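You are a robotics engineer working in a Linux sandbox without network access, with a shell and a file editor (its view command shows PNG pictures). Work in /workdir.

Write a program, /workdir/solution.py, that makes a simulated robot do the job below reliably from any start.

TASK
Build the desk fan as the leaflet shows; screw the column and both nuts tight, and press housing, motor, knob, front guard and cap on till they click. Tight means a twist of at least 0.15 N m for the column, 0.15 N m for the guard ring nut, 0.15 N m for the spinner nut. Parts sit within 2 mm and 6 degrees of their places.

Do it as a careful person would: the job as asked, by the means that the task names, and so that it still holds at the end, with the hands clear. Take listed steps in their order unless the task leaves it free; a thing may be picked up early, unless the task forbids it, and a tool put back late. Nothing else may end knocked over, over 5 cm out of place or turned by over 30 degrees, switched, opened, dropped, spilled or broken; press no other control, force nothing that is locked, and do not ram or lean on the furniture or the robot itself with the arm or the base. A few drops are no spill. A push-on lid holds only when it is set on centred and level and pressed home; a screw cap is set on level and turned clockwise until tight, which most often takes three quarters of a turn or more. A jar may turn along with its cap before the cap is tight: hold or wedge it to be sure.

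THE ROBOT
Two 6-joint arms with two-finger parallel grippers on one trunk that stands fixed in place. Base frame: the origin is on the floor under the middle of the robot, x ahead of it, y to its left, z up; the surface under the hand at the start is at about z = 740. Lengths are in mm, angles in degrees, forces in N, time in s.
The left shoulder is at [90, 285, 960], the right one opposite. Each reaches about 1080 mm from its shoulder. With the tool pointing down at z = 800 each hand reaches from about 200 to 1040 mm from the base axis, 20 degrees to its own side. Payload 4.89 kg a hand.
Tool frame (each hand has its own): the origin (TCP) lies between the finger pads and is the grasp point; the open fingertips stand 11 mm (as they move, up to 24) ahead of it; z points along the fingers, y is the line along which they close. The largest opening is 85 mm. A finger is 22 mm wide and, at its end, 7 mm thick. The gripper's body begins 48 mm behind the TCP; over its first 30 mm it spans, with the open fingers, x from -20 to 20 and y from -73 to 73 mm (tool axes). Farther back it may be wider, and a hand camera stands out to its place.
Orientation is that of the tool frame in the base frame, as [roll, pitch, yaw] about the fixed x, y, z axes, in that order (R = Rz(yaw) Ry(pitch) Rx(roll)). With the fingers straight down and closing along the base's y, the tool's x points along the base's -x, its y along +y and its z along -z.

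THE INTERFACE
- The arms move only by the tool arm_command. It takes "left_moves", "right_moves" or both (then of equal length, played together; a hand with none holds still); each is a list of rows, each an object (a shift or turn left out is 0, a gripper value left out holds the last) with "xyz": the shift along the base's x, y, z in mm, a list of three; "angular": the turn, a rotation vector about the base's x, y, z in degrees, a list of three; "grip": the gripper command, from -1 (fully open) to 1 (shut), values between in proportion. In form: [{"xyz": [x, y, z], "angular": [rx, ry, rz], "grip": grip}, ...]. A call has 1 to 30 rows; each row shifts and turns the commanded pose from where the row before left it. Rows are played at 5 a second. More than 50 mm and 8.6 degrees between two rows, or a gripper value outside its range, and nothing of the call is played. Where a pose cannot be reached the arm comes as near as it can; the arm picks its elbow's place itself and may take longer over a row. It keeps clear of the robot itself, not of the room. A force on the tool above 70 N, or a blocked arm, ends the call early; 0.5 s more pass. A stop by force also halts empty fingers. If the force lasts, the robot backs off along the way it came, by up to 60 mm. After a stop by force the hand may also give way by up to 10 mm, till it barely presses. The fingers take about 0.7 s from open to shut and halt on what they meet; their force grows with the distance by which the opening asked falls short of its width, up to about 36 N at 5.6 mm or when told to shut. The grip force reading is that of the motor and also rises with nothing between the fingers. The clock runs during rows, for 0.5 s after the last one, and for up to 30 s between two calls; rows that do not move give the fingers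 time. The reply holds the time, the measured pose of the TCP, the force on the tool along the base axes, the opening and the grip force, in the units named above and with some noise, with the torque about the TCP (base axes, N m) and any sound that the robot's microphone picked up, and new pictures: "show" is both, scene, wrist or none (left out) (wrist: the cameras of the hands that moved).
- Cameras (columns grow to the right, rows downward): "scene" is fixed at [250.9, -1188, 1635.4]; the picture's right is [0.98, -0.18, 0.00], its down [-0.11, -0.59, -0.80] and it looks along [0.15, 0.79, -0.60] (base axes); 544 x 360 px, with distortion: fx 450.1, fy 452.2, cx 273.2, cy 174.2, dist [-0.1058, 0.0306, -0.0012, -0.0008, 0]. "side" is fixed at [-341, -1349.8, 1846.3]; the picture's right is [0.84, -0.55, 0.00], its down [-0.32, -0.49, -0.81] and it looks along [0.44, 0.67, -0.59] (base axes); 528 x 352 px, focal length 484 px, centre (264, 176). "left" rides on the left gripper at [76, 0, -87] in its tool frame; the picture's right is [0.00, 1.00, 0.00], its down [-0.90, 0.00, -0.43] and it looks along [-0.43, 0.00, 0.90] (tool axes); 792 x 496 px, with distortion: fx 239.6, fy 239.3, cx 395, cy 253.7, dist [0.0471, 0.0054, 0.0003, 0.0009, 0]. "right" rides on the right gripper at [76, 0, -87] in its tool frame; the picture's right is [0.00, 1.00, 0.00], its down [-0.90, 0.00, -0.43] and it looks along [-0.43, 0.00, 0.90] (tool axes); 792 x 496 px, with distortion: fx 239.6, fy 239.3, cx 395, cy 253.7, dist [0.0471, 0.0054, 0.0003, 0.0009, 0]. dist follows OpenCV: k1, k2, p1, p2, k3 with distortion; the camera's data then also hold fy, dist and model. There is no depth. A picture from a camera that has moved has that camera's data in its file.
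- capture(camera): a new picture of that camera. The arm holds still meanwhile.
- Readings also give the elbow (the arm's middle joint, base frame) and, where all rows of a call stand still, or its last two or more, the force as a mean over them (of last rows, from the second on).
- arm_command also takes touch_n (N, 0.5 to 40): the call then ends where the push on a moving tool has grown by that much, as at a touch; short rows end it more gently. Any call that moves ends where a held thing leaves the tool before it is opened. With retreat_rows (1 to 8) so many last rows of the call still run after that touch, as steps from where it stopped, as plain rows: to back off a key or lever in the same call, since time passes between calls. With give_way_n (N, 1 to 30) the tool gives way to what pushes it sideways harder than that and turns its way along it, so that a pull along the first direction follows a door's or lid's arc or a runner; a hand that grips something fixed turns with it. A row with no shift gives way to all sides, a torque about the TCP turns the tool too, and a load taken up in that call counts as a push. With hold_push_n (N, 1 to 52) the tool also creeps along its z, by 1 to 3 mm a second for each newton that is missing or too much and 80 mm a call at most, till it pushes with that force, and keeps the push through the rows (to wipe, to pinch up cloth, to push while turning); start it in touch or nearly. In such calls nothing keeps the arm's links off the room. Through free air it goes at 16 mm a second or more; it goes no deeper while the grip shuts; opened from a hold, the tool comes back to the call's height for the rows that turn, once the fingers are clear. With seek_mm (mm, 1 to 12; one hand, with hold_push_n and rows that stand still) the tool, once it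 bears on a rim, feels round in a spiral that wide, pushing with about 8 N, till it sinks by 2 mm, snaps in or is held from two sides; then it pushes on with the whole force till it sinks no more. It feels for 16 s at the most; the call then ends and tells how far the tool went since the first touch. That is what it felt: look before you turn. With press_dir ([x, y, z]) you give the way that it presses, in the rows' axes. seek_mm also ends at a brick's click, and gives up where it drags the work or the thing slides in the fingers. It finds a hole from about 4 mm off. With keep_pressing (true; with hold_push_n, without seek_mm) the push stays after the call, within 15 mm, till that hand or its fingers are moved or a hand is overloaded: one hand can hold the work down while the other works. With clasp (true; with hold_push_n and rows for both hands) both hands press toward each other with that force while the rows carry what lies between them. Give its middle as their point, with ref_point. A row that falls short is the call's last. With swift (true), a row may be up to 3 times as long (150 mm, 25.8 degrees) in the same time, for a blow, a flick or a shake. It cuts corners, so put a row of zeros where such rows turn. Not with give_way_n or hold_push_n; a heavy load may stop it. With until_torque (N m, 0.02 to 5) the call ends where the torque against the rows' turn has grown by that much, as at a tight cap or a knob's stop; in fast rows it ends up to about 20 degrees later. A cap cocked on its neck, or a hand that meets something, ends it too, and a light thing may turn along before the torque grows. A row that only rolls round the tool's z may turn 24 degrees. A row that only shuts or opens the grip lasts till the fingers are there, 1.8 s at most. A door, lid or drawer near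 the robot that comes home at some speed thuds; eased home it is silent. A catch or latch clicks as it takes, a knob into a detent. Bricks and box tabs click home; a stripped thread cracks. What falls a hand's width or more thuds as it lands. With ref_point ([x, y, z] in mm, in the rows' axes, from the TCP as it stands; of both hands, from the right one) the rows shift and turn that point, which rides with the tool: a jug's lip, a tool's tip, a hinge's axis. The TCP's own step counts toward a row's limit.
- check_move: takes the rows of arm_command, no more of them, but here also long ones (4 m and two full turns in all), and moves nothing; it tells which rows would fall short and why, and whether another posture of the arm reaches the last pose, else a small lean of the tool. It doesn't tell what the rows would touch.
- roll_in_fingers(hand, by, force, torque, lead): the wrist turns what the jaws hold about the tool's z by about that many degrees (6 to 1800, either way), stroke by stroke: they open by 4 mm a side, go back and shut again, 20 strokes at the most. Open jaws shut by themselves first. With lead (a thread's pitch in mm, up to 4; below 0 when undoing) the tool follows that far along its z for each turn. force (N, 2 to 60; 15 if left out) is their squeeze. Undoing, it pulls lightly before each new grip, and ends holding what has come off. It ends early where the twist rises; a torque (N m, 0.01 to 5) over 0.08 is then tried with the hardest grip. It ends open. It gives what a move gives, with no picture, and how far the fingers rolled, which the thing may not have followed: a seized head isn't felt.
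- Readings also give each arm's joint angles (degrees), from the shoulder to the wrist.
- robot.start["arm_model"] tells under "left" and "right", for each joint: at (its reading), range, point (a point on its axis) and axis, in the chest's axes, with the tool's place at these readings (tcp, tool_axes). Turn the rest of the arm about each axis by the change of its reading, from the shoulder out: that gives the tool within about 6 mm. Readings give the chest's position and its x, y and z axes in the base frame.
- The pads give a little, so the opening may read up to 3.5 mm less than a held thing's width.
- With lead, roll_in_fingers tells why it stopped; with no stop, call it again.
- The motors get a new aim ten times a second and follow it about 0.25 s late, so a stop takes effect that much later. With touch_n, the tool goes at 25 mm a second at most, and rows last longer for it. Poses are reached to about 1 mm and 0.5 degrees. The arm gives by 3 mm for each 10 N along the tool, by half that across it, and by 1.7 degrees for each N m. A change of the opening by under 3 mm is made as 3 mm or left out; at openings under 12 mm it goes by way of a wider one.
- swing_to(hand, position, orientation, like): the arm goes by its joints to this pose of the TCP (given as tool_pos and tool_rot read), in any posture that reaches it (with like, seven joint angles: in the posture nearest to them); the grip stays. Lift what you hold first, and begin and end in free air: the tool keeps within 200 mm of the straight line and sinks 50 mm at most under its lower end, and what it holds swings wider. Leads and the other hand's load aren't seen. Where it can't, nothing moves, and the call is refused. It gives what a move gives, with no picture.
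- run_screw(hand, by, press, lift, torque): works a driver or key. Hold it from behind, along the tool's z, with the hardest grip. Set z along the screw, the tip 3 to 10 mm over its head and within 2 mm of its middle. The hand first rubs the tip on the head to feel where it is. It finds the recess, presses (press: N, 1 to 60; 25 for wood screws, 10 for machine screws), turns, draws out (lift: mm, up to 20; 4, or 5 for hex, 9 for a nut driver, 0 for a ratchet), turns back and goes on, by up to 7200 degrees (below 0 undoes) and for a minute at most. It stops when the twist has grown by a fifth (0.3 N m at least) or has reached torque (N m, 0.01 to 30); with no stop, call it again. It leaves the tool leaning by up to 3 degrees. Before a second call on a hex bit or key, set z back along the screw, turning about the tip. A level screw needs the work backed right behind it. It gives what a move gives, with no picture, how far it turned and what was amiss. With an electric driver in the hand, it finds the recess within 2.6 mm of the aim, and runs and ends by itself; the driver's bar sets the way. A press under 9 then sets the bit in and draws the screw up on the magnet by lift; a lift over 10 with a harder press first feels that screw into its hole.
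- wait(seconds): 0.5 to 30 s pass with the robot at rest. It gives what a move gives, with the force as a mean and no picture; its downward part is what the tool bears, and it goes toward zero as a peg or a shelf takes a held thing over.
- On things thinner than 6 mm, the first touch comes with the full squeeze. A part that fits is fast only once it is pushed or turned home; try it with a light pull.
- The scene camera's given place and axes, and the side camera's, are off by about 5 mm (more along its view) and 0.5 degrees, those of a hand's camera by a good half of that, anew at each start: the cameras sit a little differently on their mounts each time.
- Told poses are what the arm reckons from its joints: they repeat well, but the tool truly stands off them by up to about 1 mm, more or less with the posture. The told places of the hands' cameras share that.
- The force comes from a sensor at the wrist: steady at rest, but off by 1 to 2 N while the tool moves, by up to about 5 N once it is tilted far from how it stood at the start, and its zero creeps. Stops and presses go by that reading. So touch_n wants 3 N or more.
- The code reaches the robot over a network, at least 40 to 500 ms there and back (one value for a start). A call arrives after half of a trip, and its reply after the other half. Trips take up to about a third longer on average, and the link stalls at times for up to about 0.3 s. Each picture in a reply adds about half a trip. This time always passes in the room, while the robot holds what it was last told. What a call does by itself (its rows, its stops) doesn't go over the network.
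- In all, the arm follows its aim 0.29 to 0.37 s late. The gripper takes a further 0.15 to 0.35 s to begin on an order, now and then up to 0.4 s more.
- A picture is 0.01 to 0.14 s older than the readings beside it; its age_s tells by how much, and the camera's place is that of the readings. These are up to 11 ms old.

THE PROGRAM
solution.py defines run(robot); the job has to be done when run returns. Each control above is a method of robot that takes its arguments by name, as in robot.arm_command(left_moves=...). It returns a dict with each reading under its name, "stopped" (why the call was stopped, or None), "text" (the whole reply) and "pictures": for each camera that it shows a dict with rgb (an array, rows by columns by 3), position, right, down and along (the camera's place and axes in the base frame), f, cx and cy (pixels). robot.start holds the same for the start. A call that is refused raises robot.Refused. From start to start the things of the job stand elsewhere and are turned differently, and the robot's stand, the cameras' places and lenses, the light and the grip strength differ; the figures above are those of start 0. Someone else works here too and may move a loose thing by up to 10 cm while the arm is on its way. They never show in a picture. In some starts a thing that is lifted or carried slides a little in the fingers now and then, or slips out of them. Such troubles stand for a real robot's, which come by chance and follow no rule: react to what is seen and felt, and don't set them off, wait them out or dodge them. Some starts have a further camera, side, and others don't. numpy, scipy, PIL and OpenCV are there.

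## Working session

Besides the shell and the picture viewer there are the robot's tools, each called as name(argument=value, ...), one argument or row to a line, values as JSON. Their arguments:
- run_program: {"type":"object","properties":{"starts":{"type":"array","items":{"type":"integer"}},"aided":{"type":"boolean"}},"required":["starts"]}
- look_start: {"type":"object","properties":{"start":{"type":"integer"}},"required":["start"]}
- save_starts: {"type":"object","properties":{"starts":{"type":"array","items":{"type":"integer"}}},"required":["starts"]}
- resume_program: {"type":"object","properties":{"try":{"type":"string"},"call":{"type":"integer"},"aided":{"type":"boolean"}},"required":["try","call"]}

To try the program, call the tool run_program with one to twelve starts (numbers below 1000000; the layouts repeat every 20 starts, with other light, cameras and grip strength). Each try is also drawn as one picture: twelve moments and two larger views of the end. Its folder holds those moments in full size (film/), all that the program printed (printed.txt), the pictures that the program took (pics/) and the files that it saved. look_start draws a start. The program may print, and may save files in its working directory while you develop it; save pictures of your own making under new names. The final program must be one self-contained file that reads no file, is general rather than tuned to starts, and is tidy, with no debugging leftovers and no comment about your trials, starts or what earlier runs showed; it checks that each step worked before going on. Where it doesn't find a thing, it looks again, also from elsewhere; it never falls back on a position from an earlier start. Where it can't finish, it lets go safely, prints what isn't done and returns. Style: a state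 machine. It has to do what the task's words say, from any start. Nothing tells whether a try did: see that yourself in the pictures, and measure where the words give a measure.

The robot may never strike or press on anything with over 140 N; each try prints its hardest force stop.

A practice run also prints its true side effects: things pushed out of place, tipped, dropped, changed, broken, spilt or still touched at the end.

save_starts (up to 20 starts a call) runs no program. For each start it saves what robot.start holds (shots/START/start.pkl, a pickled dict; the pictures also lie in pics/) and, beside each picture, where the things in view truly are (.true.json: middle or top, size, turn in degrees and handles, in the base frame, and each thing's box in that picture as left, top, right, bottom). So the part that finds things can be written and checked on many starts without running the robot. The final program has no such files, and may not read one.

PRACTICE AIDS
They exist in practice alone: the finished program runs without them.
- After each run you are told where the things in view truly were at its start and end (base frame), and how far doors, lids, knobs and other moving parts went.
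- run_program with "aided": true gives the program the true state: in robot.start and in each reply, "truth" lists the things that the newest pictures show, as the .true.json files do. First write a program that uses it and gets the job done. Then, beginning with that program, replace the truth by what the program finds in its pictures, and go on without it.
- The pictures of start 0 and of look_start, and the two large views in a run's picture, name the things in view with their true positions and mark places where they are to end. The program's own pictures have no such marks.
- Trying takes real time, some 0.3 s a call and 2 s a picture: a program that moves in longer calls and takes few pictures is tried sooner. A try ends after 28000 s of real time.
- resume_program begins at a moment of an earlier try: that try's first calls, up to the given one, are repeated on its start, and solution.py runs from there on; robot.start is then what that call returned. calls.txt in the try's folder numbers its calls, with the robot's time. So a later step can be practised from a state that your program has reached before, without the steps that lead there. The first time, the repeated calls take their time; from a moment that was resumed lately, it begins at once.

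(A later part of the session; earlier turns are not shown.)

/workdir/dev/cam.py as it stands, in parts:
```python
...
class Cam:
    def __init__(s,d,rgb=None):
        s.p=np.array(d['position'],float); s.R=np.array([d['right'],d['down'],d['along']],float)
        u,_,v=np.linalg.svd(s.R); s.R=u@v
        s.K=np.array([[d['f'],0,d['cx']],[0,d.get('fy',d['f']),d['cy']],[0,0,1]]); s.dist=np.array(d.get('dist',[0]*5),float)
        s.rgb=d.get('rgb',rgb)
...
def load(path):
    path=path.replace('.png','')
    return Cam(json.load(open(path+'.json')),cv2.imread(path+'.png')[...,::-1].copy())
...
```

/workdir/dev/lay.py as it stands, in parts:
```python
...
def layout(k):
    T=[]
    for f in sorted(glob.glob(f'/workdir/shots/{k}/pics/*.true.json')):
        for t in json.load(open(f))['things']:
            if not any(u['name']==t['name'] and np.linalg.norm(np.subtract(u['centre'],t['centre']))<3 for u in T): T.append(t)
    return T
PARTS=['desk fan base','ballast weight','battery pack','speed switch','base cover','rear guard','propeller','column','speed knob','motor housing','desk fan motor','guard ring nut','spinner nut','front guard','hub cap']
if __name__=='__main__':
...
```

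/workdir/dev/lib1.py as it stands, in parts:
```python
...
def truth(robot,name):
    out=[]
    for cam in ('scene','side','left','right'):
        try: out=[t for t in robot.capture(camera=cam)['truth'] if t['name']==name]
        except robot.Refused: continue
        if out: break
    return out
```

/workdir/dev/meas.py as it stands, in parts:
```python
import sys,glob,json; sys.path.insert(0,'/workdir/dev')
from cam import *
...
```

View /workdir/pics/a.png

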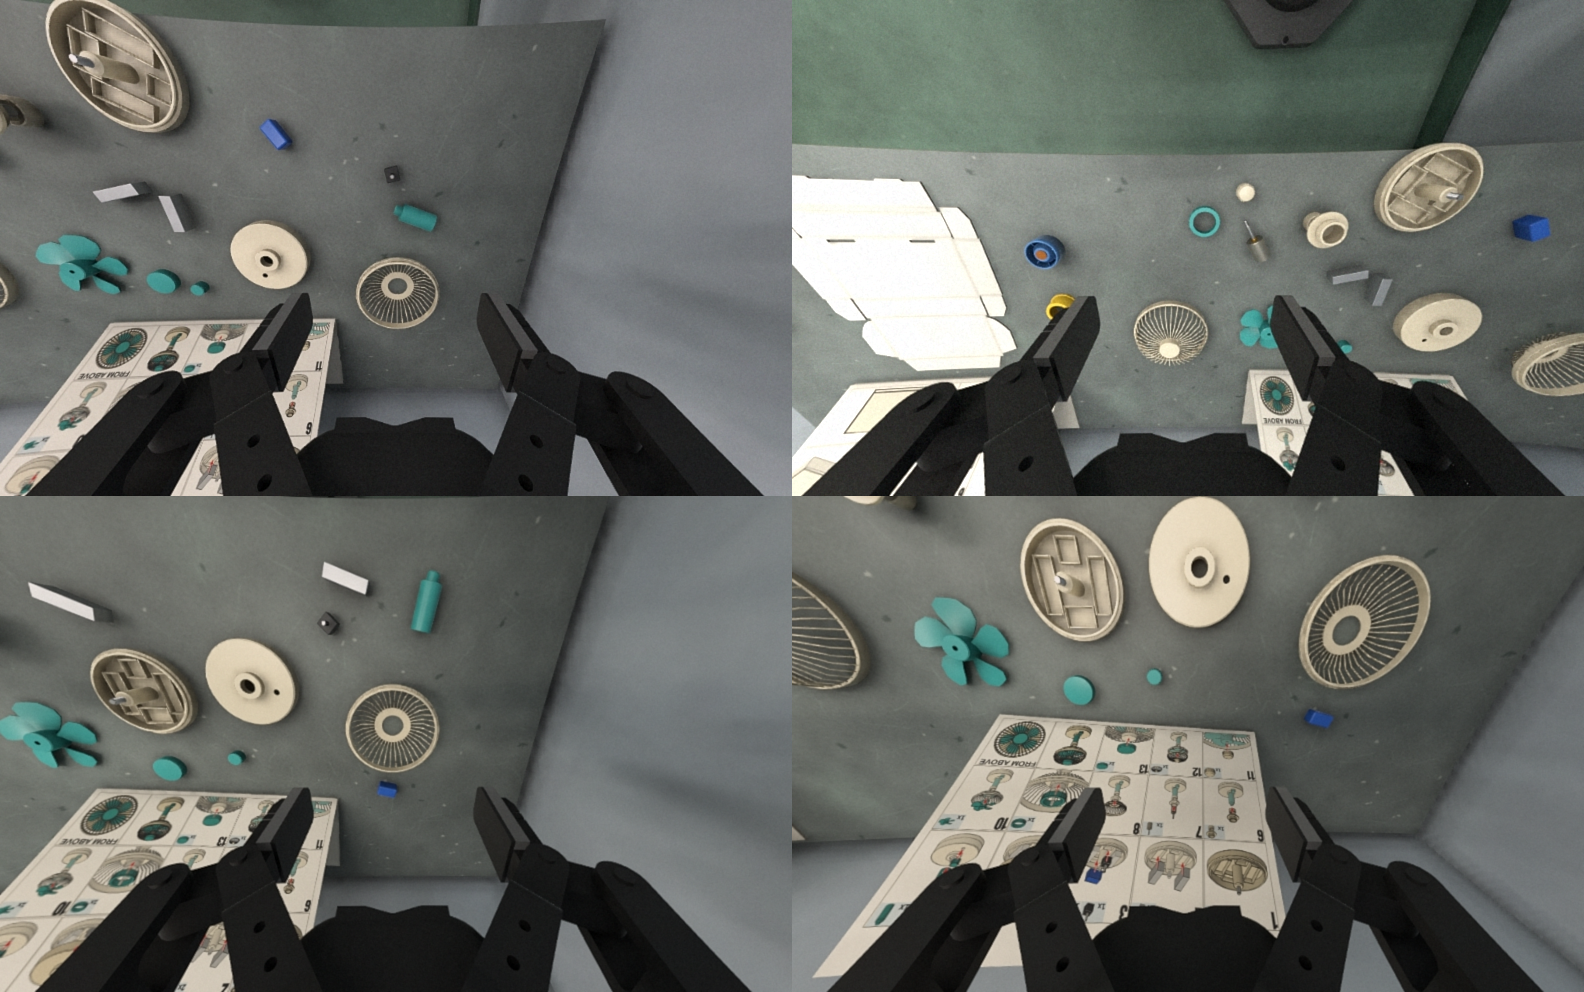

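```bash
cd /workdir && cat > src/a_geometry.py <<'E'
"""Builds the desk fan of the leaflet with two arms and their hand cameras.

Lengths are in mm, angles in degrees, forces in N; places are in the base frame.
A part's own frame has its origin in the middle of its foot and z up, as it sits in the fan.
"""
from dataclasses import dataclass, field
from itertools import product

import cv2
import numpy as np
from scipy.optimize import least_squares
from scipy.spatial.transform import Rotation

TABLE = 740.0
UP = np.array([0.0, 0.0, 1.0])
FINGERS_DOWN = np.diag([-1.0, 1.0, -1.0])
CAMERA_IN_TOOL = np.array([76.0, 0.0, -87.0])
FULL_GAP = 85.0
SIDES = ("left", "right")


# ---------------------------------------------------------------- geometry

def turn(vector):
    """Rotation matrix of a rotation vector in degrees."""
    return cv2.Rodrigues(np.radians(np.asarray(vector, float)))[0]


def turn_z(angle):
    return turn([0.0, 0.0, angle])


def rotation_vector(matrix):
    return Rotation.from_matrix(matrix).as_rotvec(degrees=True)


def wrap(angle, period=360.0):
    return (angle + period / 2) % period - period / 2


def length(vector):
    return float(np.linalg.norm(vector))


def tip_ahead(gap):
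    """How far the fingertips stand ahead of the TCP at this opening."""
    return float(np.interp(gap, [0, 9, 16, 28, 45, 56, 70, 85],
                           [24.1, 24.6, 24.8, 24.1, 22.3, 19.9, 16.6, 11.1]))


@dataclass(frozen=True)
class Pose:
    at: np.ndarray
    axes: np.ndarray

    def __matmul__(self, other):
        return Pose(self.place(other.at), self.axes @ other.axes)

    def place(self, points):
        return np.asarray(points, float) @ self.axes.T + self.at

    def local(self, points):
        return (np.asarray(points, float) - self.at) @ self.axes

    def inverse(self):
        return Pose(-self.at @ self.axes, self.axes.T)

    def shifted(self, shift):
        return Pose(self.at + shift, self.axes)

    def raised(self, height):
        return self.shifted(height * UP)

    def spun(self, angle):
        return Pose(self.at, turn_z(angle) @ self.axes)


def upright(x, y, z, yaw=0.0):
    return Pose(np.array([x, y, z], float), turn_z(yaw))


E
cat > src/b_parts.py <<'E'
# ---------------------------------------------------------------- the parts

@dataclass(frozen=True)
class Outline:
    """Points with tangents, on edges or on the ridges of thin walls, that show from above."""
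    points: np.ndarray
    tangents: np.ndarray
    ridge: np.ndarray

    def __add__(self, other):
        return Outline(np.vstack([self.points, other.points]),
                       np.vstack([self.tangents, other.tangents]),
                       np.concatenate([self.ridge, other.ridge]))

    def placed(self, pose):
        return Outline(pose.place(self.points), self.tangents @ pose.axes.T, self.ridge)

    def only(self, chosen):
        return Outline(self.points[chosen], self.tangents[chosen], self.ridge[chosen])


def circle(radius, z, x=0.0, y=0.0):
    angles = np.linspace(0, 2 * np.pi, int(np.clip(2.6 * radius, 12, 90)), endpoint=False)
    cos, sin = np.cos(angles), np.sin(angles)
    return Outline(np.c_[x + radius * cos, y + radius * sin, np.full_like(cos, z)],
                   np.c_[-sin, cos, 0 * cos], np.zeros(len(cos), bool))


def line(start, end, ridge=False):
    start, end = np.array(start, float), np.array(end, float)
    span = length(end - start)
    steps = np.linspace(2, span - 2, int(np.clip(span / 2.2, 3, 16)))
    tangent = (end - start) / span
    return Outline(start + steps[:, None] * tangent, np.tile(tangent, (len(steps), 1)),
                   np.full(len(steps), ridge))


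def rectangle(size_x, size_y, z, x=0.0, y=0.0, ridge=False):
    corners = [(x + i * size_x / 2, y + j * size_y / 2, z)
               for i, j in ((1, 1), (-1, 1), (-1, -1), (1, -1))]
    return joined(line(corners[k - 1], corners[k], ridge) for k in range(4))


def joined(outlines):
    first, *rest = outlines
    return sum(rest, first)


@dataclass(frozen=True)
class Block:
    """An upright box (half sizes a, b) or cylinder (radius) between two heights."""
    low: float
    high: float
    radius: float = 0.0
    a: float = 0.0
    b: float = 0.0

    def distance(self, points):
        beyond = np.abs(points[..., :2]) - (self.a, self.b)
        across = (np.linalg.norm(np.maximum(beyond, 0), axis=-1)
                  + np.minimum(beyond.max(-1), 0) - self.radius)
        along = np.maximum(points[..., 2] - self.high, self.low - points[..., 2])
        return (np.hypot(np.maximum(across, 0), np.maximum(along, 0))
                + np.minimum(np.maximum(across, along), 0))

    def rims(self):
        """Points round the bottom and the top."""
        if self.radius:
            angles = np.linspace(0, 2 * np.pi, 24 if self.radius > 40 else 12, endpoint=False)
            ring = self.radius * np.c_[np.cos(angles), np.sin(angles)]
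        else:
            ring = np.array(list(product((-self.a, 0, self.a), (-self.b, 0, self.b))))
        return np.vstack([np.c_[ring, np.full(len(ring), z)] for z in (self.low, self.high)])


@dataclass(frozen=True)
class Stance:
    """One way in which a part rests on the table, and how it looks then (in its own frame)."""
    name: str
    rest: Pose
    outline: Outline
    filled: np.ndarray      # points that show the part's colour
    empty: np.ndarray       # points that do not
    period: float           # the turn after which it looks the same; 0 if it is round


@dataclass(eq=False)
class Kind:
    name: str
    colour: str
    blocks: list
    outline: Outline
    filled: Outline
    empty: Outline
    period: float = 0.0
    rolls: bool = False     # whether it can rest on its side
    stances: list = field(init=False)

    def __post_init__(self):
        self.hull = np.vstack([block.rims() for block in self.blocks])
        self.height = max(block.high for block in self.blocks)
        self.reach = np.linalg.norm(self.hull[:, :2], axis=1).max()
        self.stances = [Stance("upright", upright(0, 0, 0), self.outline, self.filled.points,
                               self.empty.points, self.period)]
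        if self.rolls:
            self.stances.append(self.lying_round())

    def lying_round(self):
        """On its side, with its own -x up."""
        radius = self.blocks[0].radius
        middle = (self.blocks[0].low + self.blocks[0].high) / 2
        sides = [line((0, s * b.radius, b.low), (0, s * b.radius, b.high))
                 for b in self.blocks for s in (-1, 1) if b.high - b.low > 6]
        ends = [circle(b.radius, z) for b, z in ((self.blocks[0], 0), (self.blocks[0], self.blocks[0].high))]
        ends = [end.only(end.points[:, 0] < -0.4 * radius) for end in ends]
        body = self.blocks[0]
        filled = [(-0.8 * radius, y * radius, z) for y in (-0.5, 0, 0.5)
                  for z in np.linspace(3, body.high - 3, 6)]
        filled += [(-0.8 * b.radius, 0, z) for b in self.blocks[1:] if b.radius > 5
                   for z in np.linspace(b.low + 4, b.high - 2, 6)]
        empty = [(0, s * (b.radius + 5), z) for b in self.blocks for s in (-1, 1)
                 for z in np.linspace(b.low + 3, b.high - 1, 4)]
        empty += [(0, y, z) for y in (-5, 0, 5) for z in (-7, self.height + 6)]
        rest = Pose(np.array([-middle, 0, radius]), turn([0, 90, 0]))
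        return Stance("lying", rest, joined(sides + ends), np.array(filled), np.array(empty), 360)


POCKETS = (rectangle(19.5, 59.5, 11.5, 31, 0, True) + rectangle(19.5, 59.5, 11.5, -31, 0, True)
           + rectangle(37.5, 23.5, 11.5, 0, 32, True) + rectangle(23.5, 23.5, 11.5, 0, -35, True))

BASE = Kind("base", "beige", [Block(0, 20, 62), Block(20, 43, 10), Block(43, 58, 4)],
            circle(62, 14) + POCKETS, circle(57, 19) + circle(45, 6) + circle(18, 6), circle(68, 14), 360)
WEIGHT = Kind("ballast weight", "grey", [Block(0, 22, a=8, b=28)],
              rectangle(16, 56, 22), rectangle(8, 48, 22), None, 180)
SWITCH = Kind("speed switch", "black", [Block(0, 22, a=10, b=10), Block(22, 39, 3)],
              rectangle(20, 20, 22), rectangle(14, 14, 22), rectangle(34, 34, 22), 90)
BATTERY = Kind("battery pack", "blue", [Block(0, 22, a=17, b=10)],
               rectangle(34, 20, 22), rectangle(28, 14, 22), rectangle(46, 32, 22), 180)
COVER = Kind("base cover", "beige", [Block(0, 20, 62), Block(20, 30, 18.5)],
             circle(62, 19.5) + circle(10.25, 30) + circle(4, 20, 0, -35),
             circle(52, 20) + circle(26, 20), circle(68, 20) + circle(6, 30), 360)
KNOB = Kind("speed knob", "teal", [Block(0, 15, 11)], circle(11, 15), circle(7, 15), circle(16, 15), rolls=True)
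COLUMN = Kind("column", "teal", [Block(0, 55, 14), Block(55, 66, 8)],
              circle(14, 55), circle(11, 55) + circle(5, 66), circle(20, 55), rolls=True)
HOUSING = Kind("motor housing", "beige",
               [Block(0, 35, 15.5), Block(35, 43, 20), Block(43, 46, 28), Block(46, 60, 18)],
               circle(28, 46) + circle(14.3, 60), circle(24, 46), circle(34, 46))
MOTOR = Kind("motor", "brown", [Block(0, 36, 14), Block(36, 76, 2.5)],
             circle(14, 36), circle(10, 36), circle(20, 36), rolls=True)
REAR_GUARD = Kind("rear guard", "beige", [Block(0, 26, 45), Block(12, 40, 74)],
                  circle(74, 34) + circle(31, 3) + circle(18.6, 3),
                  circle(70.5, 40) + circle(25, 3), circle(81, 34) + circle(11, 3))
RING_NUT = Kind("guard ring nut", "teal", [Block(0, 13, 24.5)], circle(24.2, 13) + circle(18.2, 13),
                circle(21.3, 13), circle(30, 13) + circle(9, 13) + circle(11, 13))
PROPELLER = Kind("propeller", "teal", [Block(0, 14, 58), Block(14, 24, 16)],
                 circle(16, 24) + circle(3, 24), circle(10, 24) + circle(38, 7), circle(66, 7))
SPINNER = Kind("spinner nut", "beige", [Block(0, 18, 13)], circle(12.5, 16), circle(8, 18), circle(18, 18),
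               rolls=True)
FRONT_GUARD = Kind("front guard", "beige", [Block(0, 42, 75), Block(42, 54, 19)],
                   circle(74.75, 11) + circle(19, 54), circle(72.5, 11) + circle(14, 54) + circle(8, 54),
                   circle(81, 11))
CAP = Kind("hub cap", "teal", [Block(0, 13, 22)], circle(21.7, 12.5), circle(17, 13) + circle(8, 13),
           circle(27, 13))
KINDS = [COVER, BASE, REAR_GUARD, FRONT_GUARD, PROPELLER, HOUSING, RING_NUT, CAP, COLUMN, BATTERY,
         SPINNER, KNOB, SWITCH, MOTOR, WEIGHT, WEIGHT]


@dataclass(eq=False)
class Thing:
    """A part at the place where it was last seen."""
    kind: Kind
    stance: Stance
    pose: Pose
    score: float = 0.0

    @property
    def middle(self):
        return self.pose.place(-self.stance.rest.at @ self.stance.rest.axes)

    def distance(self, points):
        local = self.pose.local(points)
        return np.min([block.distance(local) for block in self.kind.blocks], axis=0)


E
sed -i 's/rectangle(8, 48, 22), None, 180/rectangle(8, 48, 22), rectangle(30, 70, 22), 180/' src/b_parts.py
cat > src/c_vision.py <<'E'
# ---------------------------------------------------------------- seeing

def ramp(values, zero, one):
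    return np.clip((values - zero) / (one - zero), 0, 1)


class Eye:
    """A hand camera: the error of its mount, and the colour in which it shows the table."""

    def __init__(self):
        self.mount = np.zeros(6)
        self.grey = None

    def learn_grey(self, views):
        pixels = np.vstack([view.image[20:285:4, ::4].reshape(-1, 3) for view in views])
        red, green, blue = np.log(pixels + 1).T
        plain = (np.abs(green - red) < 0.2) & (np.abs(blue - green) < 0.2)
        self.grey = np.median(pixels[plain], axis=0)


class View:
    """One picture of a hand camera."""

    def __init__(self, eye, picture, tool, gap, held=None):
        self.eye, self.tool, self.gap, self.held = eye, tool, gap, held
        self.image = cv2.GaussianBlur(picture["rgb"].astype(np.float32), (0, 0), 0.6)
        u, _, v = np.linalg.svd(np.array([picture[k] for k in ("right", "down", "along")], float))
        self.told = Pose(np.array(picture["position"], float), (u @ v).T)
        self.focus = np.array([picture["f"], picture.get("fy", picture["f"])])
        self.centre = np.array([picture["cx"], picture["cy"]])
        self.lens = picture.get("dist", [0.0] * 5)
        self.masks = {}

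    def camera(self):
        return self.told @ Pose(self.eye.mount[:3], turn(self.eye.mount[3:]))

    def project(self, points):
        local = self.camera().local(points)
        depth = np.maximum(local[..., 2], 1.0)
        x, y = np.clip(local[..., 0] / depth, -4, 4), np.clip(local[..., 1] / depth, -4, 4)
        k1, k2, p1, p2, k3 = self.lens
        square = x * x + y * y
        gain = 1 + square * (k1 + square * (k2 + square * k3))
        bent = np.stack([x * gain + 2 * p1 * x * y + p2 * (square + 2 * x * x),
                         y * gain + 2 * p2 * x * y + p1 * (square + 2 * y * y)], -1)
        return bent * self.focus + self.centre

    def free_mask(self, beside_load):
        """1 where the picture shows neither the fingers nor, if so asked, what they hold."""
        key = (beside_load, self.eye.mount.round(1).tobytes())
        if key not in self.masks:
            mask = np.zeros(self.image.shape[:2], np.uint8)
            mask[3:400, 3:-3] = 1
            tip, inner = tip_ahead(self.gap), self.gap / 2
            hulls = []
            for s in (-1, 1):
                hulls.append(list(product((-12.5, 12), (s * (inner - 1), s * (inner + 14)), (tip + 1.5, tip - 45))))
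                hulls.append(list(product((-15, 15), (s * inner, s * (inner + 33)), (tip - 30,)))
                             + list(product((-21, 21), (s * min(inner, 12), s * 80), (-55,))))
            if beside_load and self.held is not None:
                hulls.append(self.held)
            for hull in hulls:
                corners = np.clip(self.project(self.tool.place(hull)), -5000, 5000).astype(np.int32)
                cv2.fillConvexPoly(mask, cv2.convexHull(corners), 0)
            self.masks[key] = cv2.erode(mask, np.ones((5, 5), np.uint8))
        return self.masks[key]

    def sample(self, pixels, source=None, how=cv2.INTER_LINEAR):
        source = self.image if source is None else source
        grid = pixels.reshape(len(pixels), -1, 2).astype(np.float32)
        return cv2.remap(source, grid, None, how).reshape(pixels.shape[:-1] + source.shape[2:])

    def shows(self, pixels, beside_load=True):
        return self.sample(pixels, self.free_mask(beside_load), cv2.INTER_NEAREST) > 0

    def tones(self, pixels):
        """Logarithm of the colour, with the table's as zero."""
        return np.log((self.sample(pixels) + 8) / (self.eye.grey + 8)).astype(np.float32)

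    def snap(self, outline, reach, beside_load=True):
        """Where the outline's points truly show, across the outline and within reach pixels.

        Gives which points show, their pixels, their normals and their contrast.
        """
        pixels = self.project(outline.points)
        along = self.project(outline.points + 0.5 * outline.tangents) - pixels
        along /= np.linalg.norm(along, axis=1, keepdims=True) + 1e-9
        normals = along[:, ::-1] * (1, -1)
        offsets = np.arange(-reach - 1.5, reach + 1.51, 0.25)
        track = pixels[:, None] + normals[:, None] * offsets[:, None]
        seen = self.shows(track[:, [0, -1]], beside_load).all(1)
        profile = sum(self.sample(track + k * along[:, None], how=cv2.INTER_CUBIC) for k in (-1, 0, 1))
        profile /= 3 * self.eye.grey
        edge = np.linalg.norm(profile[:, 8:-4] - profile[:, 4:-8], axis=-1)
        light = profile.sum(-1)
        ridge = np.maximum(light[:, 6:-6] - (light[:, :-12] + light[:, 12:]) / 2, 0) / 2
        response = np.where(outline.ridge[:, None], ridge, edge)
        offsets = offsets[6:-6]
        peaks = np.zeros_like(response)
        inner = response[:, 1:-1]
        peaks[:, 1:-1] = inner * ((inner >= response[:, :-2]) & (inner > response[:, 2:]))
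        best = np.argmax(peaks * np.exp(-0.5 * (offsets / reach) ** 2), axis=1).clip(1, len(offsets) - 2)
        rows = np.arange(len(best))
        before, top, after = (response[rows, best + k] for k in (-1, 0, 1))
        offset = offsets[best] + 0.125 * np.clip((before - after) / (before - 2 * top + after - 1e-9), -1, 1)
        return seen, pixels + normals * offset[:, None], normals, peaks[rows, best]


def colour_of(tones, name):
    """How far each pixel has the named colour, from 0 to 1."""
    red, green, blue = np.moveaxis(tones, -1, 0)
    light, greenish, bluish = (red + green + blue) / 3, green - red, blue - green
    if name == "teal":
        return ramp(greenish, 0.12, 0.35) * ramp(bluish, -0.25, -0.15) * ramp(bluish, 0.3, 0.2)
    if name == "blue":
        return ramp(bluish, 0.2, 0.45)
    if name == "black":
        return ramp(light, -0.3, -0.6) * ramp(np.abs(greenish) + np.abs(bluish), 0.35, 0.2)
    warm = ramp(red - blue, 0.05, 0.17) * ramp(red - blue, 0.9, 0.7)
    if name == "beige":
        return np.maximum(warm, ramp(light, 0.35, 0.55) * ramp(np.abs(greenish), 0.25, 0.15))
    if name == "brown":
        return ramp(red - blue, 0.02, 0.12) * ramp(red - blue, 0.9, 0.7)
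    return ramp(np.abs(greenish) + np.abs(bluish), 0.25, 0.12)


class Map:
    """Several views laid over each other on level planes, to search a stretch of the table."""

    def __init__(self, views, low, high, cell):
        self.views, self.cell = views, cell
        xs, ys = (np.arange(low[k], high[k], cell) for k in (0, 1))
        self.grid = np.stack(np.meshgrid(xs, ys), -1)
        self.layers = {}

    def warped(self, z):
        """For each view its tones on the plane z, and how much each of its cells counts."""
        points = np.dstack([self.grid, np.full(self.grid.shape[:2], z)])
        for view in self.views:
            pixels = view.project(points)
            offset = view.camera().at - points
            steepness = offset[..., 2] ** 2 / (offset ** 2).sum(-1)
            weight = view.shows(pixels) * ramp(steepness, 0.3, 0.9) ** 2
            if weight.any():
                yield view.tones(pixels), weight.astype(np.float32)

    def layer(self, z):
        """Mean tones, and mean edges as the cosine and sine of twice their direction."""
        if z not in self.layers:
            total = np.full(self.grid.shape[:2], 1e-3, np.float32)
            sums = np.zeros(self.grid.shape[:2] + (5,), np.float32)
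            for tones, weight in self.warped(z):
                smooth = cv2.GaussianBlur(tones, (0, 0), 0.7)
                dx, dy = cv2.Sobel(smooth, -1, 1, 0) / 8, cv2.Sobel(smooth, -1, 0, 1) / 8
                scale = (dx * dx + dy * dy).sum(-1) + 0.04 ** 2
                edges = np.dstack([(dx * dx - dy * dy).sum(-1) / scale, 2 * (dx * dy).sum(-1) / scale])
                weight = cv2.erode(weight, np.ones((5, 5), np.uint8))
                sums += np.dstack([tones, edges]) * weight[..., None]
                total += weight
            mean = sums / total[..., None]
            self.layers[z] = mean[..., :3], mean[..., 3], mean[..., 4], total > 0.05
        return self.layers[z]

    def gather(self, points, image_at, values=None):
        """For every cell, the mean of an image over the points when they are centred there."""
        values = np.ones(len(points)) if values is None else values
        levels = np.round((points[:, 2] - TABLE) / self.step) * self.step + TABLE
        result = np.zeros(self.grid.shape[:2], np.float32)
        for z in np.unique(levels):
            chosen = levels == z
            cells = points[chosen, :2] / self.cell
            half = int(np.abs(cells).max()) + 2
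            kernel = np.zeros((2 * half + 1, 2 * half + 1), np.float32)
            corner = np.floor(cells).astype(int)
            for i, j in product((0, 1), repeat=2):
                share = np.abs(1 - (i, j) - (cells - corner) if False else np.array([1 - i, 1 - j]) - (cells - corner)).prod(1)
                np.add.at(kernel, (corner[:, 1] + j + half, corner[:, 0] + i + half), share * values[chosen])
            result += cv2.filter2D(image_at(z), -1, kernel, borderType=cv2.BORDER_CONSTANT)
        return result / len(points)

    @property
    def step(self):
        return 4.0

    def match(self, kind, stance, pose):
        """For every cell, how well the part would fit the pictures there in this pose."""
        outline = stance.outline.placed(pose)
        twice = 2 * np.arctan2(outline.tangents[:, 1], outline.tangents[:, 0])
        edges = -(self.gather(outline.points, lambda z: self.layer(z)[1], np.cos(twice))
                  + self.gather(outline.points, lambda z: self.layer(z)[2], np.sin(twice)))

        def coloured(z):
            if (z, kind.colour) not in self.layers:
                self.layers[z, kind.colour] = colour_of(self.layer(z)[0], kind.colour).astype(np.float32)
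            return self.layers[z, kind.colour]

        colour = self.gather(pose.place(stance.filled), coloured)
        if kind.colour != "grey":
            colour -= self.gather(pose.place(stance.empty), coloured)
        return np.maximum(edges, 0) * np.maximum(colour, 0)

    def best(self, kind, stances, allowed, floor=TABLE):
        """The part at its most likely place among the allowed cells."""
        found = None
        for stance in stances:
            span = np.linalg.norm(stance.rest.place(stance.outline.points)[:, :2], axis=1).max()
            count = max(1, int(stance.period / np.clip(np.degrees(1.6 * self.cell / span), 4, 10)))
            for yaw in np.arange(count) * stance.period / count:
                pose = upright(0, 0, floor, yaw) @ stance.rest
                scores = self.match(kind, stance, pose) * allowed
                cell = np.unravel_index(np.argmax(scores), scores.shape)
                if found is None or scores[cell] > found.score:
                    found = Thing(kind, stance, pose.shifted([*self.grid[cell], 0]), float(scores[cell]))
        return found


E
cat > dev/off.py <<'E'
import sys,glob,json,time,pickle; sys.path.insert(0,'/workdir/dev')
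import numpy as np,cv2
from lay import layout
src=''.join(open(f).read() for f in sorted(glob.glob('/workdir/src/[a-d]_*.py')))
import types
S=types.ModuleType('S'); sys.modules['S']=S; exec(compile(src,'S','exec'),S.__dict__); globals().update({k:v for k,v in S.__dict__.items() if not k.startswith('__')})
TN={'base':'desk fan base','motor':'desk fan motor'}
def loadview(f,eye,gap=85,held=None):
    f=f.replace('.png',''); d=json.load(open(f+'.json')); d['rgb']=cv2.imread(f+'.png')[...,::-1]
    r,dn,al=(np.array(d[k]) for k in ('right','down','along'))
    if 'tool_at' in d: tool=Pose(np.array(d['tool_at']),np.array(d['tool_axes'])); gap=d['gap']
    else:
        x=-0.902*dn-0.431*al; z=-0.431*dn+0.902*al; R=np.c_[x,r,z]; tool=Pose(np.array(d['position'])-R@CAMERA_IN_TOOL,R)
    return View(eye,d,tool,gap,held)
def survey(k):
    D=glob.glob(f'/workdir/runs/01[89]_start{k}')[0]; eyes={h:Eye() for h in SIDES}; V=[]
    for h in SIDES:
        v=[loadview(f,eyes[h]) for f in sorted(glob.glob(f'{D}/sv*_{h}.png'))]; eyes[h].learn_grey(v); V+=v
    return eyes,V
E
cat > /tmp/t.py <<'E'
from off import *
ims=[]
for k in (9,10,15):
    eyes,V=survey(k); t=time.time(); M=Map(V,(150,-700),(1100,760),2.5); tones,c,s,ok=M.layer(TABLE+16); print(time.time()-t,[e.grey for e in eyes.values()])
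    rgb=np.clip(np.exp(tones)*110,0,255).astype(np.uint8)
    cl=np.dstack([colour_of(tones,'beige'),colour_of(tones,'teal'),np.maximum(colour_of(tones,'blue'),colour_of(tones,'black'))])*255
    e=np.dstack([np.hypot(c,s)]*3)*255
    ims.append(np.hstack([x.transpose(1,0,2)[::-1,::-1].astype(np.uint8) for x in (rgb,cl,e)]))
cv2.imwrite('pics/a.png',np.vstack(ims)[...,::-1])
E
cp /tmp/t.py dev/t.py; python3 dev/t.py
```

```text
0.5148534774780273 [array([91.72946, 99.36571, 92.76979], dtype=float32), array([112.24167, 122.06784, 112.78421], dtype=float32)]
0.4714503288269043 [array([123.63911, 132.4242 , 121.61203], dtype=float32), array([133.99872, 141.48267, 127.4145 ], dtype=float32)]
0.47090578079223633 [array([138.99657, 145.85965, 143.83122], dtype=float32), array([130.94539, 131.84004, 123.52613], dtype=float32)]
```

View /workdir/pics/a.png

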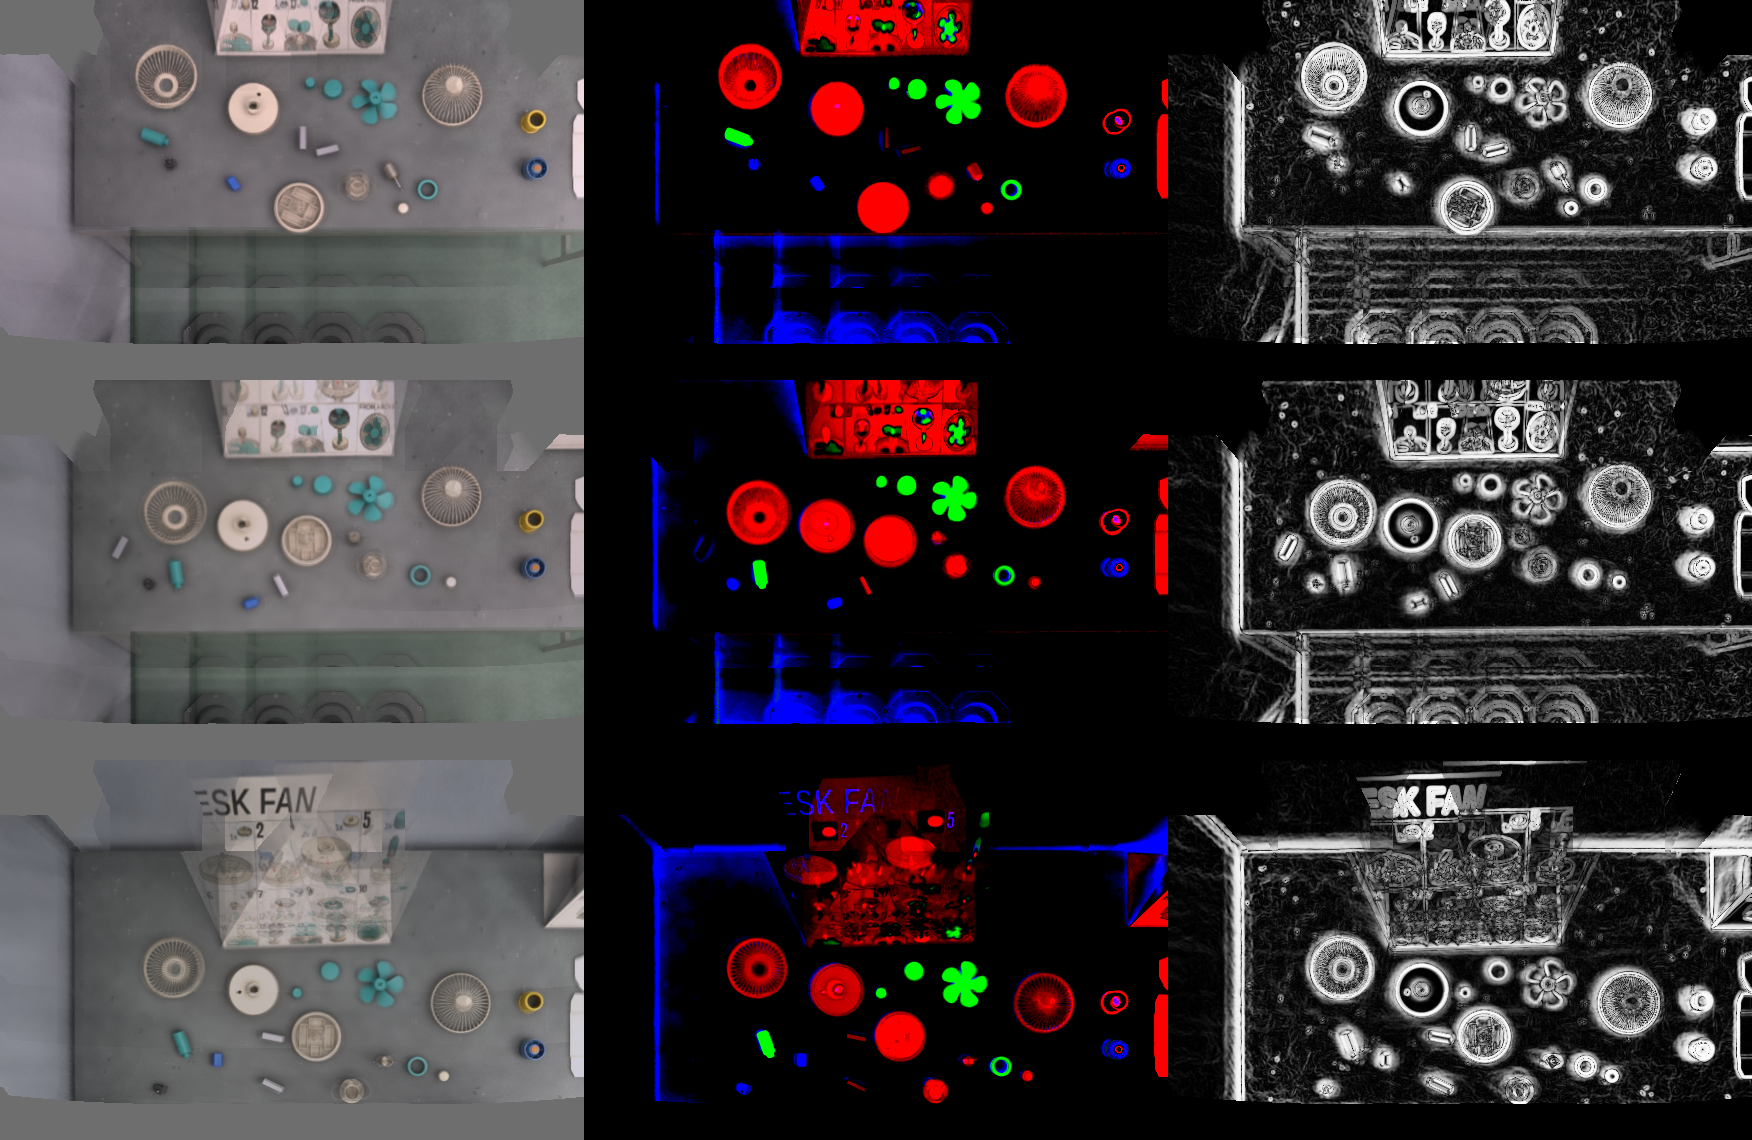

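```bash
cd /workdir && python3 - <<'E'
import re
s=open('src/c_vision.py').read()
s=s.replace('''    def learn_grey(self, views):
        pixels = np.vstack([view.image[20:285:4, ::4].reshape(-1, 3) for view in views])
        red, green, blue = np.log(pixels + 1).T
        plain = (np.abs(green - red) < 0.2) & (np.abs(blue - green) < 0.2)
        self.grey = np.median(pixels[plain], axis=0)
''','''    def learn_grey(self, views, points):
        """Takes the table's colour from points that lie mostly on bare table."""
        samples = []
        for view in views:
            pixels = view.project(points)
            samples.append(view.sample(pixels)[view.shows(pixels)])
        self.grey = np.median(np.vstack(samples), axis=0)
''').replace("        self.grey = None\n","        self.grey = np.full(3, 110.0)\n")
s=s.replace('''                scale = (dx * dx + dy * dy).sum(-1) + 0.04 ** 2
                edges = np.dstack([(dx * dx - dy * dy).sum(-1) / scale, 2 * (dx * dy).sum(-1) / scale])
''','''                square = (dx * dx + dy * dy).sum(-1) + 1e-8
                crest = np.maximum(np.sqrt(square) - cv2.GaussianBlur(np.sqrt(square), (0, 0), 1.8), 0)
                scale = crest / (crest + 0.015) / square
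                edges = np.dstack([(dx * dx - dy * dy).sum(-1) * scale, 2 * (dx * dy).sum(-1) * scale])
''')
s=s.replace("np.abs(1 - (i, j) - (cells - corner) if False else np.array([1 - i, 1 - j]) - (cells - corner)).prod(1)","np.abs(np.array([1 - i, 1 - j]) - (cells - corner)).prod(1)")
s=s.replace('''    @property
    def step(self):
        return 4.0

''','').replace("np.round((points[:, 2] - TABLE) / self.step) * self.step + TABLE","np.round(points[:, 2] / 4) * 4")
s+='''@dataclass
class Room:
    """The table's front edge, the walls beside and behind it, and the leaflet's easel."""
    front: float
    left: float
    easel: Pose             # middle of its foot; x points under it, y along the foot
    easel_half: float

    DEPTH = 660.0
    RIGHT = -640.0          # things that are not of the job lie beyond

    @classmethod
    def seen_in(cls, views):
        chart = Map(views, (130, -500), (1150, 850), 2.5)
        tones, _, _, known = chart.layer(TABLE)
        xs, ys = chart.grid[0, :, 0], chart.grid[:, 0, 1]

        def step(profile):
            return np.convolve(profile, [1, 1, 1, 1, 0, -1, -1, -1, -1], "same") / 4

        band = np.abs(ys) < 380
        greenness = np.median((2 * tones[..., 1] - tones[..., 0] - tones[..., 2])[band], axis=0)
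        covered = cv2.erode(known[band].all(0).astype(np.uint8), np.ones(9, np.uint8)).ravel() > 0
        fall = -step(greenness) * covered * (xs < 650)
        front = xs[np.argmax(fall)] if fall.max() > 0.1 else xs[covered][0]

        band = (xs > front + 40) & (xs < front + 350)
        blueness = np.median((2 * tones[..., 2] - tones[..., 0])[:, band], axis=1)
        covered = cv2.erode((known[:, band].mean(1) > 0.6).astype(np.uint8), np.ones(9, np.uint8)).ravel() > 0
        left = ys[np.argmax(step(blueness) * covered * (ys > 520))]

        light = cv2.GaussianBlur(tones.mean(-1), (0, 0), 0.7)
        rise = np.zeros_like(light)
        rise[:, 2:-2] = (light[:, 4:] - light[:, :-4]) * known[:, 4:] * known[:, :-4]
        feet = np.nonzero((xs > front + 330) & (xs < front + 520))[0]
        rows, best = np.arange(len(ys)), None
        for slant in np.arange(-12, 12.1, 0.5):
            lean = np.round(-np.tan(np.radians(slant)) * ys / chart.cell).astype(int)
            along = rise[rows[:, None], np.clip(feet + lean[:, None], 0, len(xs) - 1)]
            scores = np.percentile(along[(ys > -130) & (ys < 170)], 30, axis=0)
            if best is None or scores.max() > best[0]:
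                best = scores.max(), slant, xs[feet[np.argmax(scores)]], along[:, np.argmax(scores)]
        score, slant, foot, along = best
        width = int(420 / chart.cell)
        middle = ys[np.argmax(np.convolve(np.minimum(along, score), np.ones(width), "same"))]
        return cls(front, left, upright(foot - np.tan(np.radians(slant)) * middle, middle, TABLE, slant), 220.0)

    def easel_distance(self, points):
        x, y, z = np.moveaxis(self.easel.local(points), -1, 0)
        return np.max([0.5 * z - 0.866 * x, np.abs(y) - self.easel_half, z - 268], axis=0)

    def distance(self, points):
        """Distance from the walls and the easel."""
        walls = np.minimum(self.left - points[..., 1], self.front + self.DEPTH - points[..., 0])
        return np.minimum(walls, self.easel_distance(points))

    def holds(self, points, margin=0.0):
        """Whether points lie on the open table top."""
        flat = np.concatenate([points[..., :2], np.full(points.shape[:-1] + (1,), TABLE)], -1)
        return ((self.distance(flat) > margin) & (flat[..., 0] > self.front + margin)
                & (flat[..., 1] > self.RIGHT + margin))


def find_parts(views, room, kinds, others=(), low=None, high=None):
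    """The best place of each of these parts on the table, clear of the other things."""
    low = (room.front - 90, room.RIGHT) if low is None else low
    high = (room.front + room.DEPTH, room.left + 30) if high is None else high
    chart, found = Map(views, low, high, 2.0), []
    for kind in kinds:
        allowed = room.holds(chart.grid, 5.0)
        for thing in [*others, *found]:
            allowed &= footprint_distance(thing, chart.grid) > 0.6 * min(kind.blocks[0].radius or 8, 50)
        found.append(chart.best(kind, kind.stances, allowed))
    return found


def footprint_distance(thing, spots):
    """Distance of spots on the table from the thing's outline as seen from above."""
    heights = thing.middle[2] + np.array([0.0, 10.0, 30.0])
    return np.min([thing.distance(np.concatenate([spots, np.full(spots.shape[:-1] + (1,), z)], -1))
                   for z in heights], axis=0)


'''
open('src/c_vision.py','w').write(s)
s=open('dev/off.py').read()
s=s.replace("eyes[h].learn_grey(v); V+=v\n    return eyes,V","V+=v\n    room=Room.seen_in(V); pts=np.array([(room.front+x,y,TABLE) for x in range(30,400,12) for y in range(-450,450,12)],float)\n    for e in eyes.values(): e.learn_grey([v for v in V if v.eye is e],pts)\n    return eyes,V,room")
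open('dev/off.py','w').write(s)
E
cat > dev/t.py <<'E'
from off import *
from multiprocessing import Pool
cv2.setNumThreads(1)
def one(k):
    t=time.time(); eyes,V,room=survey(k); T=layout(k)
    lf=[x for x in json.load(open(glob.glob(f'runs/01[89]_start{k}/truth.json')[0])) if x['name']=='desk fan leaflet']
    o=f'{k} room {room.front} {room.left} {room.easel.at[:2].round()} {lf and lf[0]["centre"][:2]} |'
    F=find_parts(V,room,KINDS)
    for f in F:
        c=[x for x in T if x['name']==TN.get(f.kind.name,f.kind.name)]
        mid=f.pose.place([0,0,f.kind.height/2])
        e=min(np.hypot(*(mid[:2]-x['centre'][:2])) for x in c)
        o+=f' {f.kind.name.split()[-1][:3]}{"L" if f.stance.name!="upright" else ""}:{f.score*100:.0f}'+(f'[!{e:.0f}]' if e>6 else '')
    return o+f' {time.time()-t:.0f}s'
with Pool(2) as p:
    for o in p.imap(one,range(20)): print(o)
E
python3 dev/t.py
```

```text
Still running in the background as job /tmp/bash_jobs.1000/7e06816929ca (pid 2761).
```

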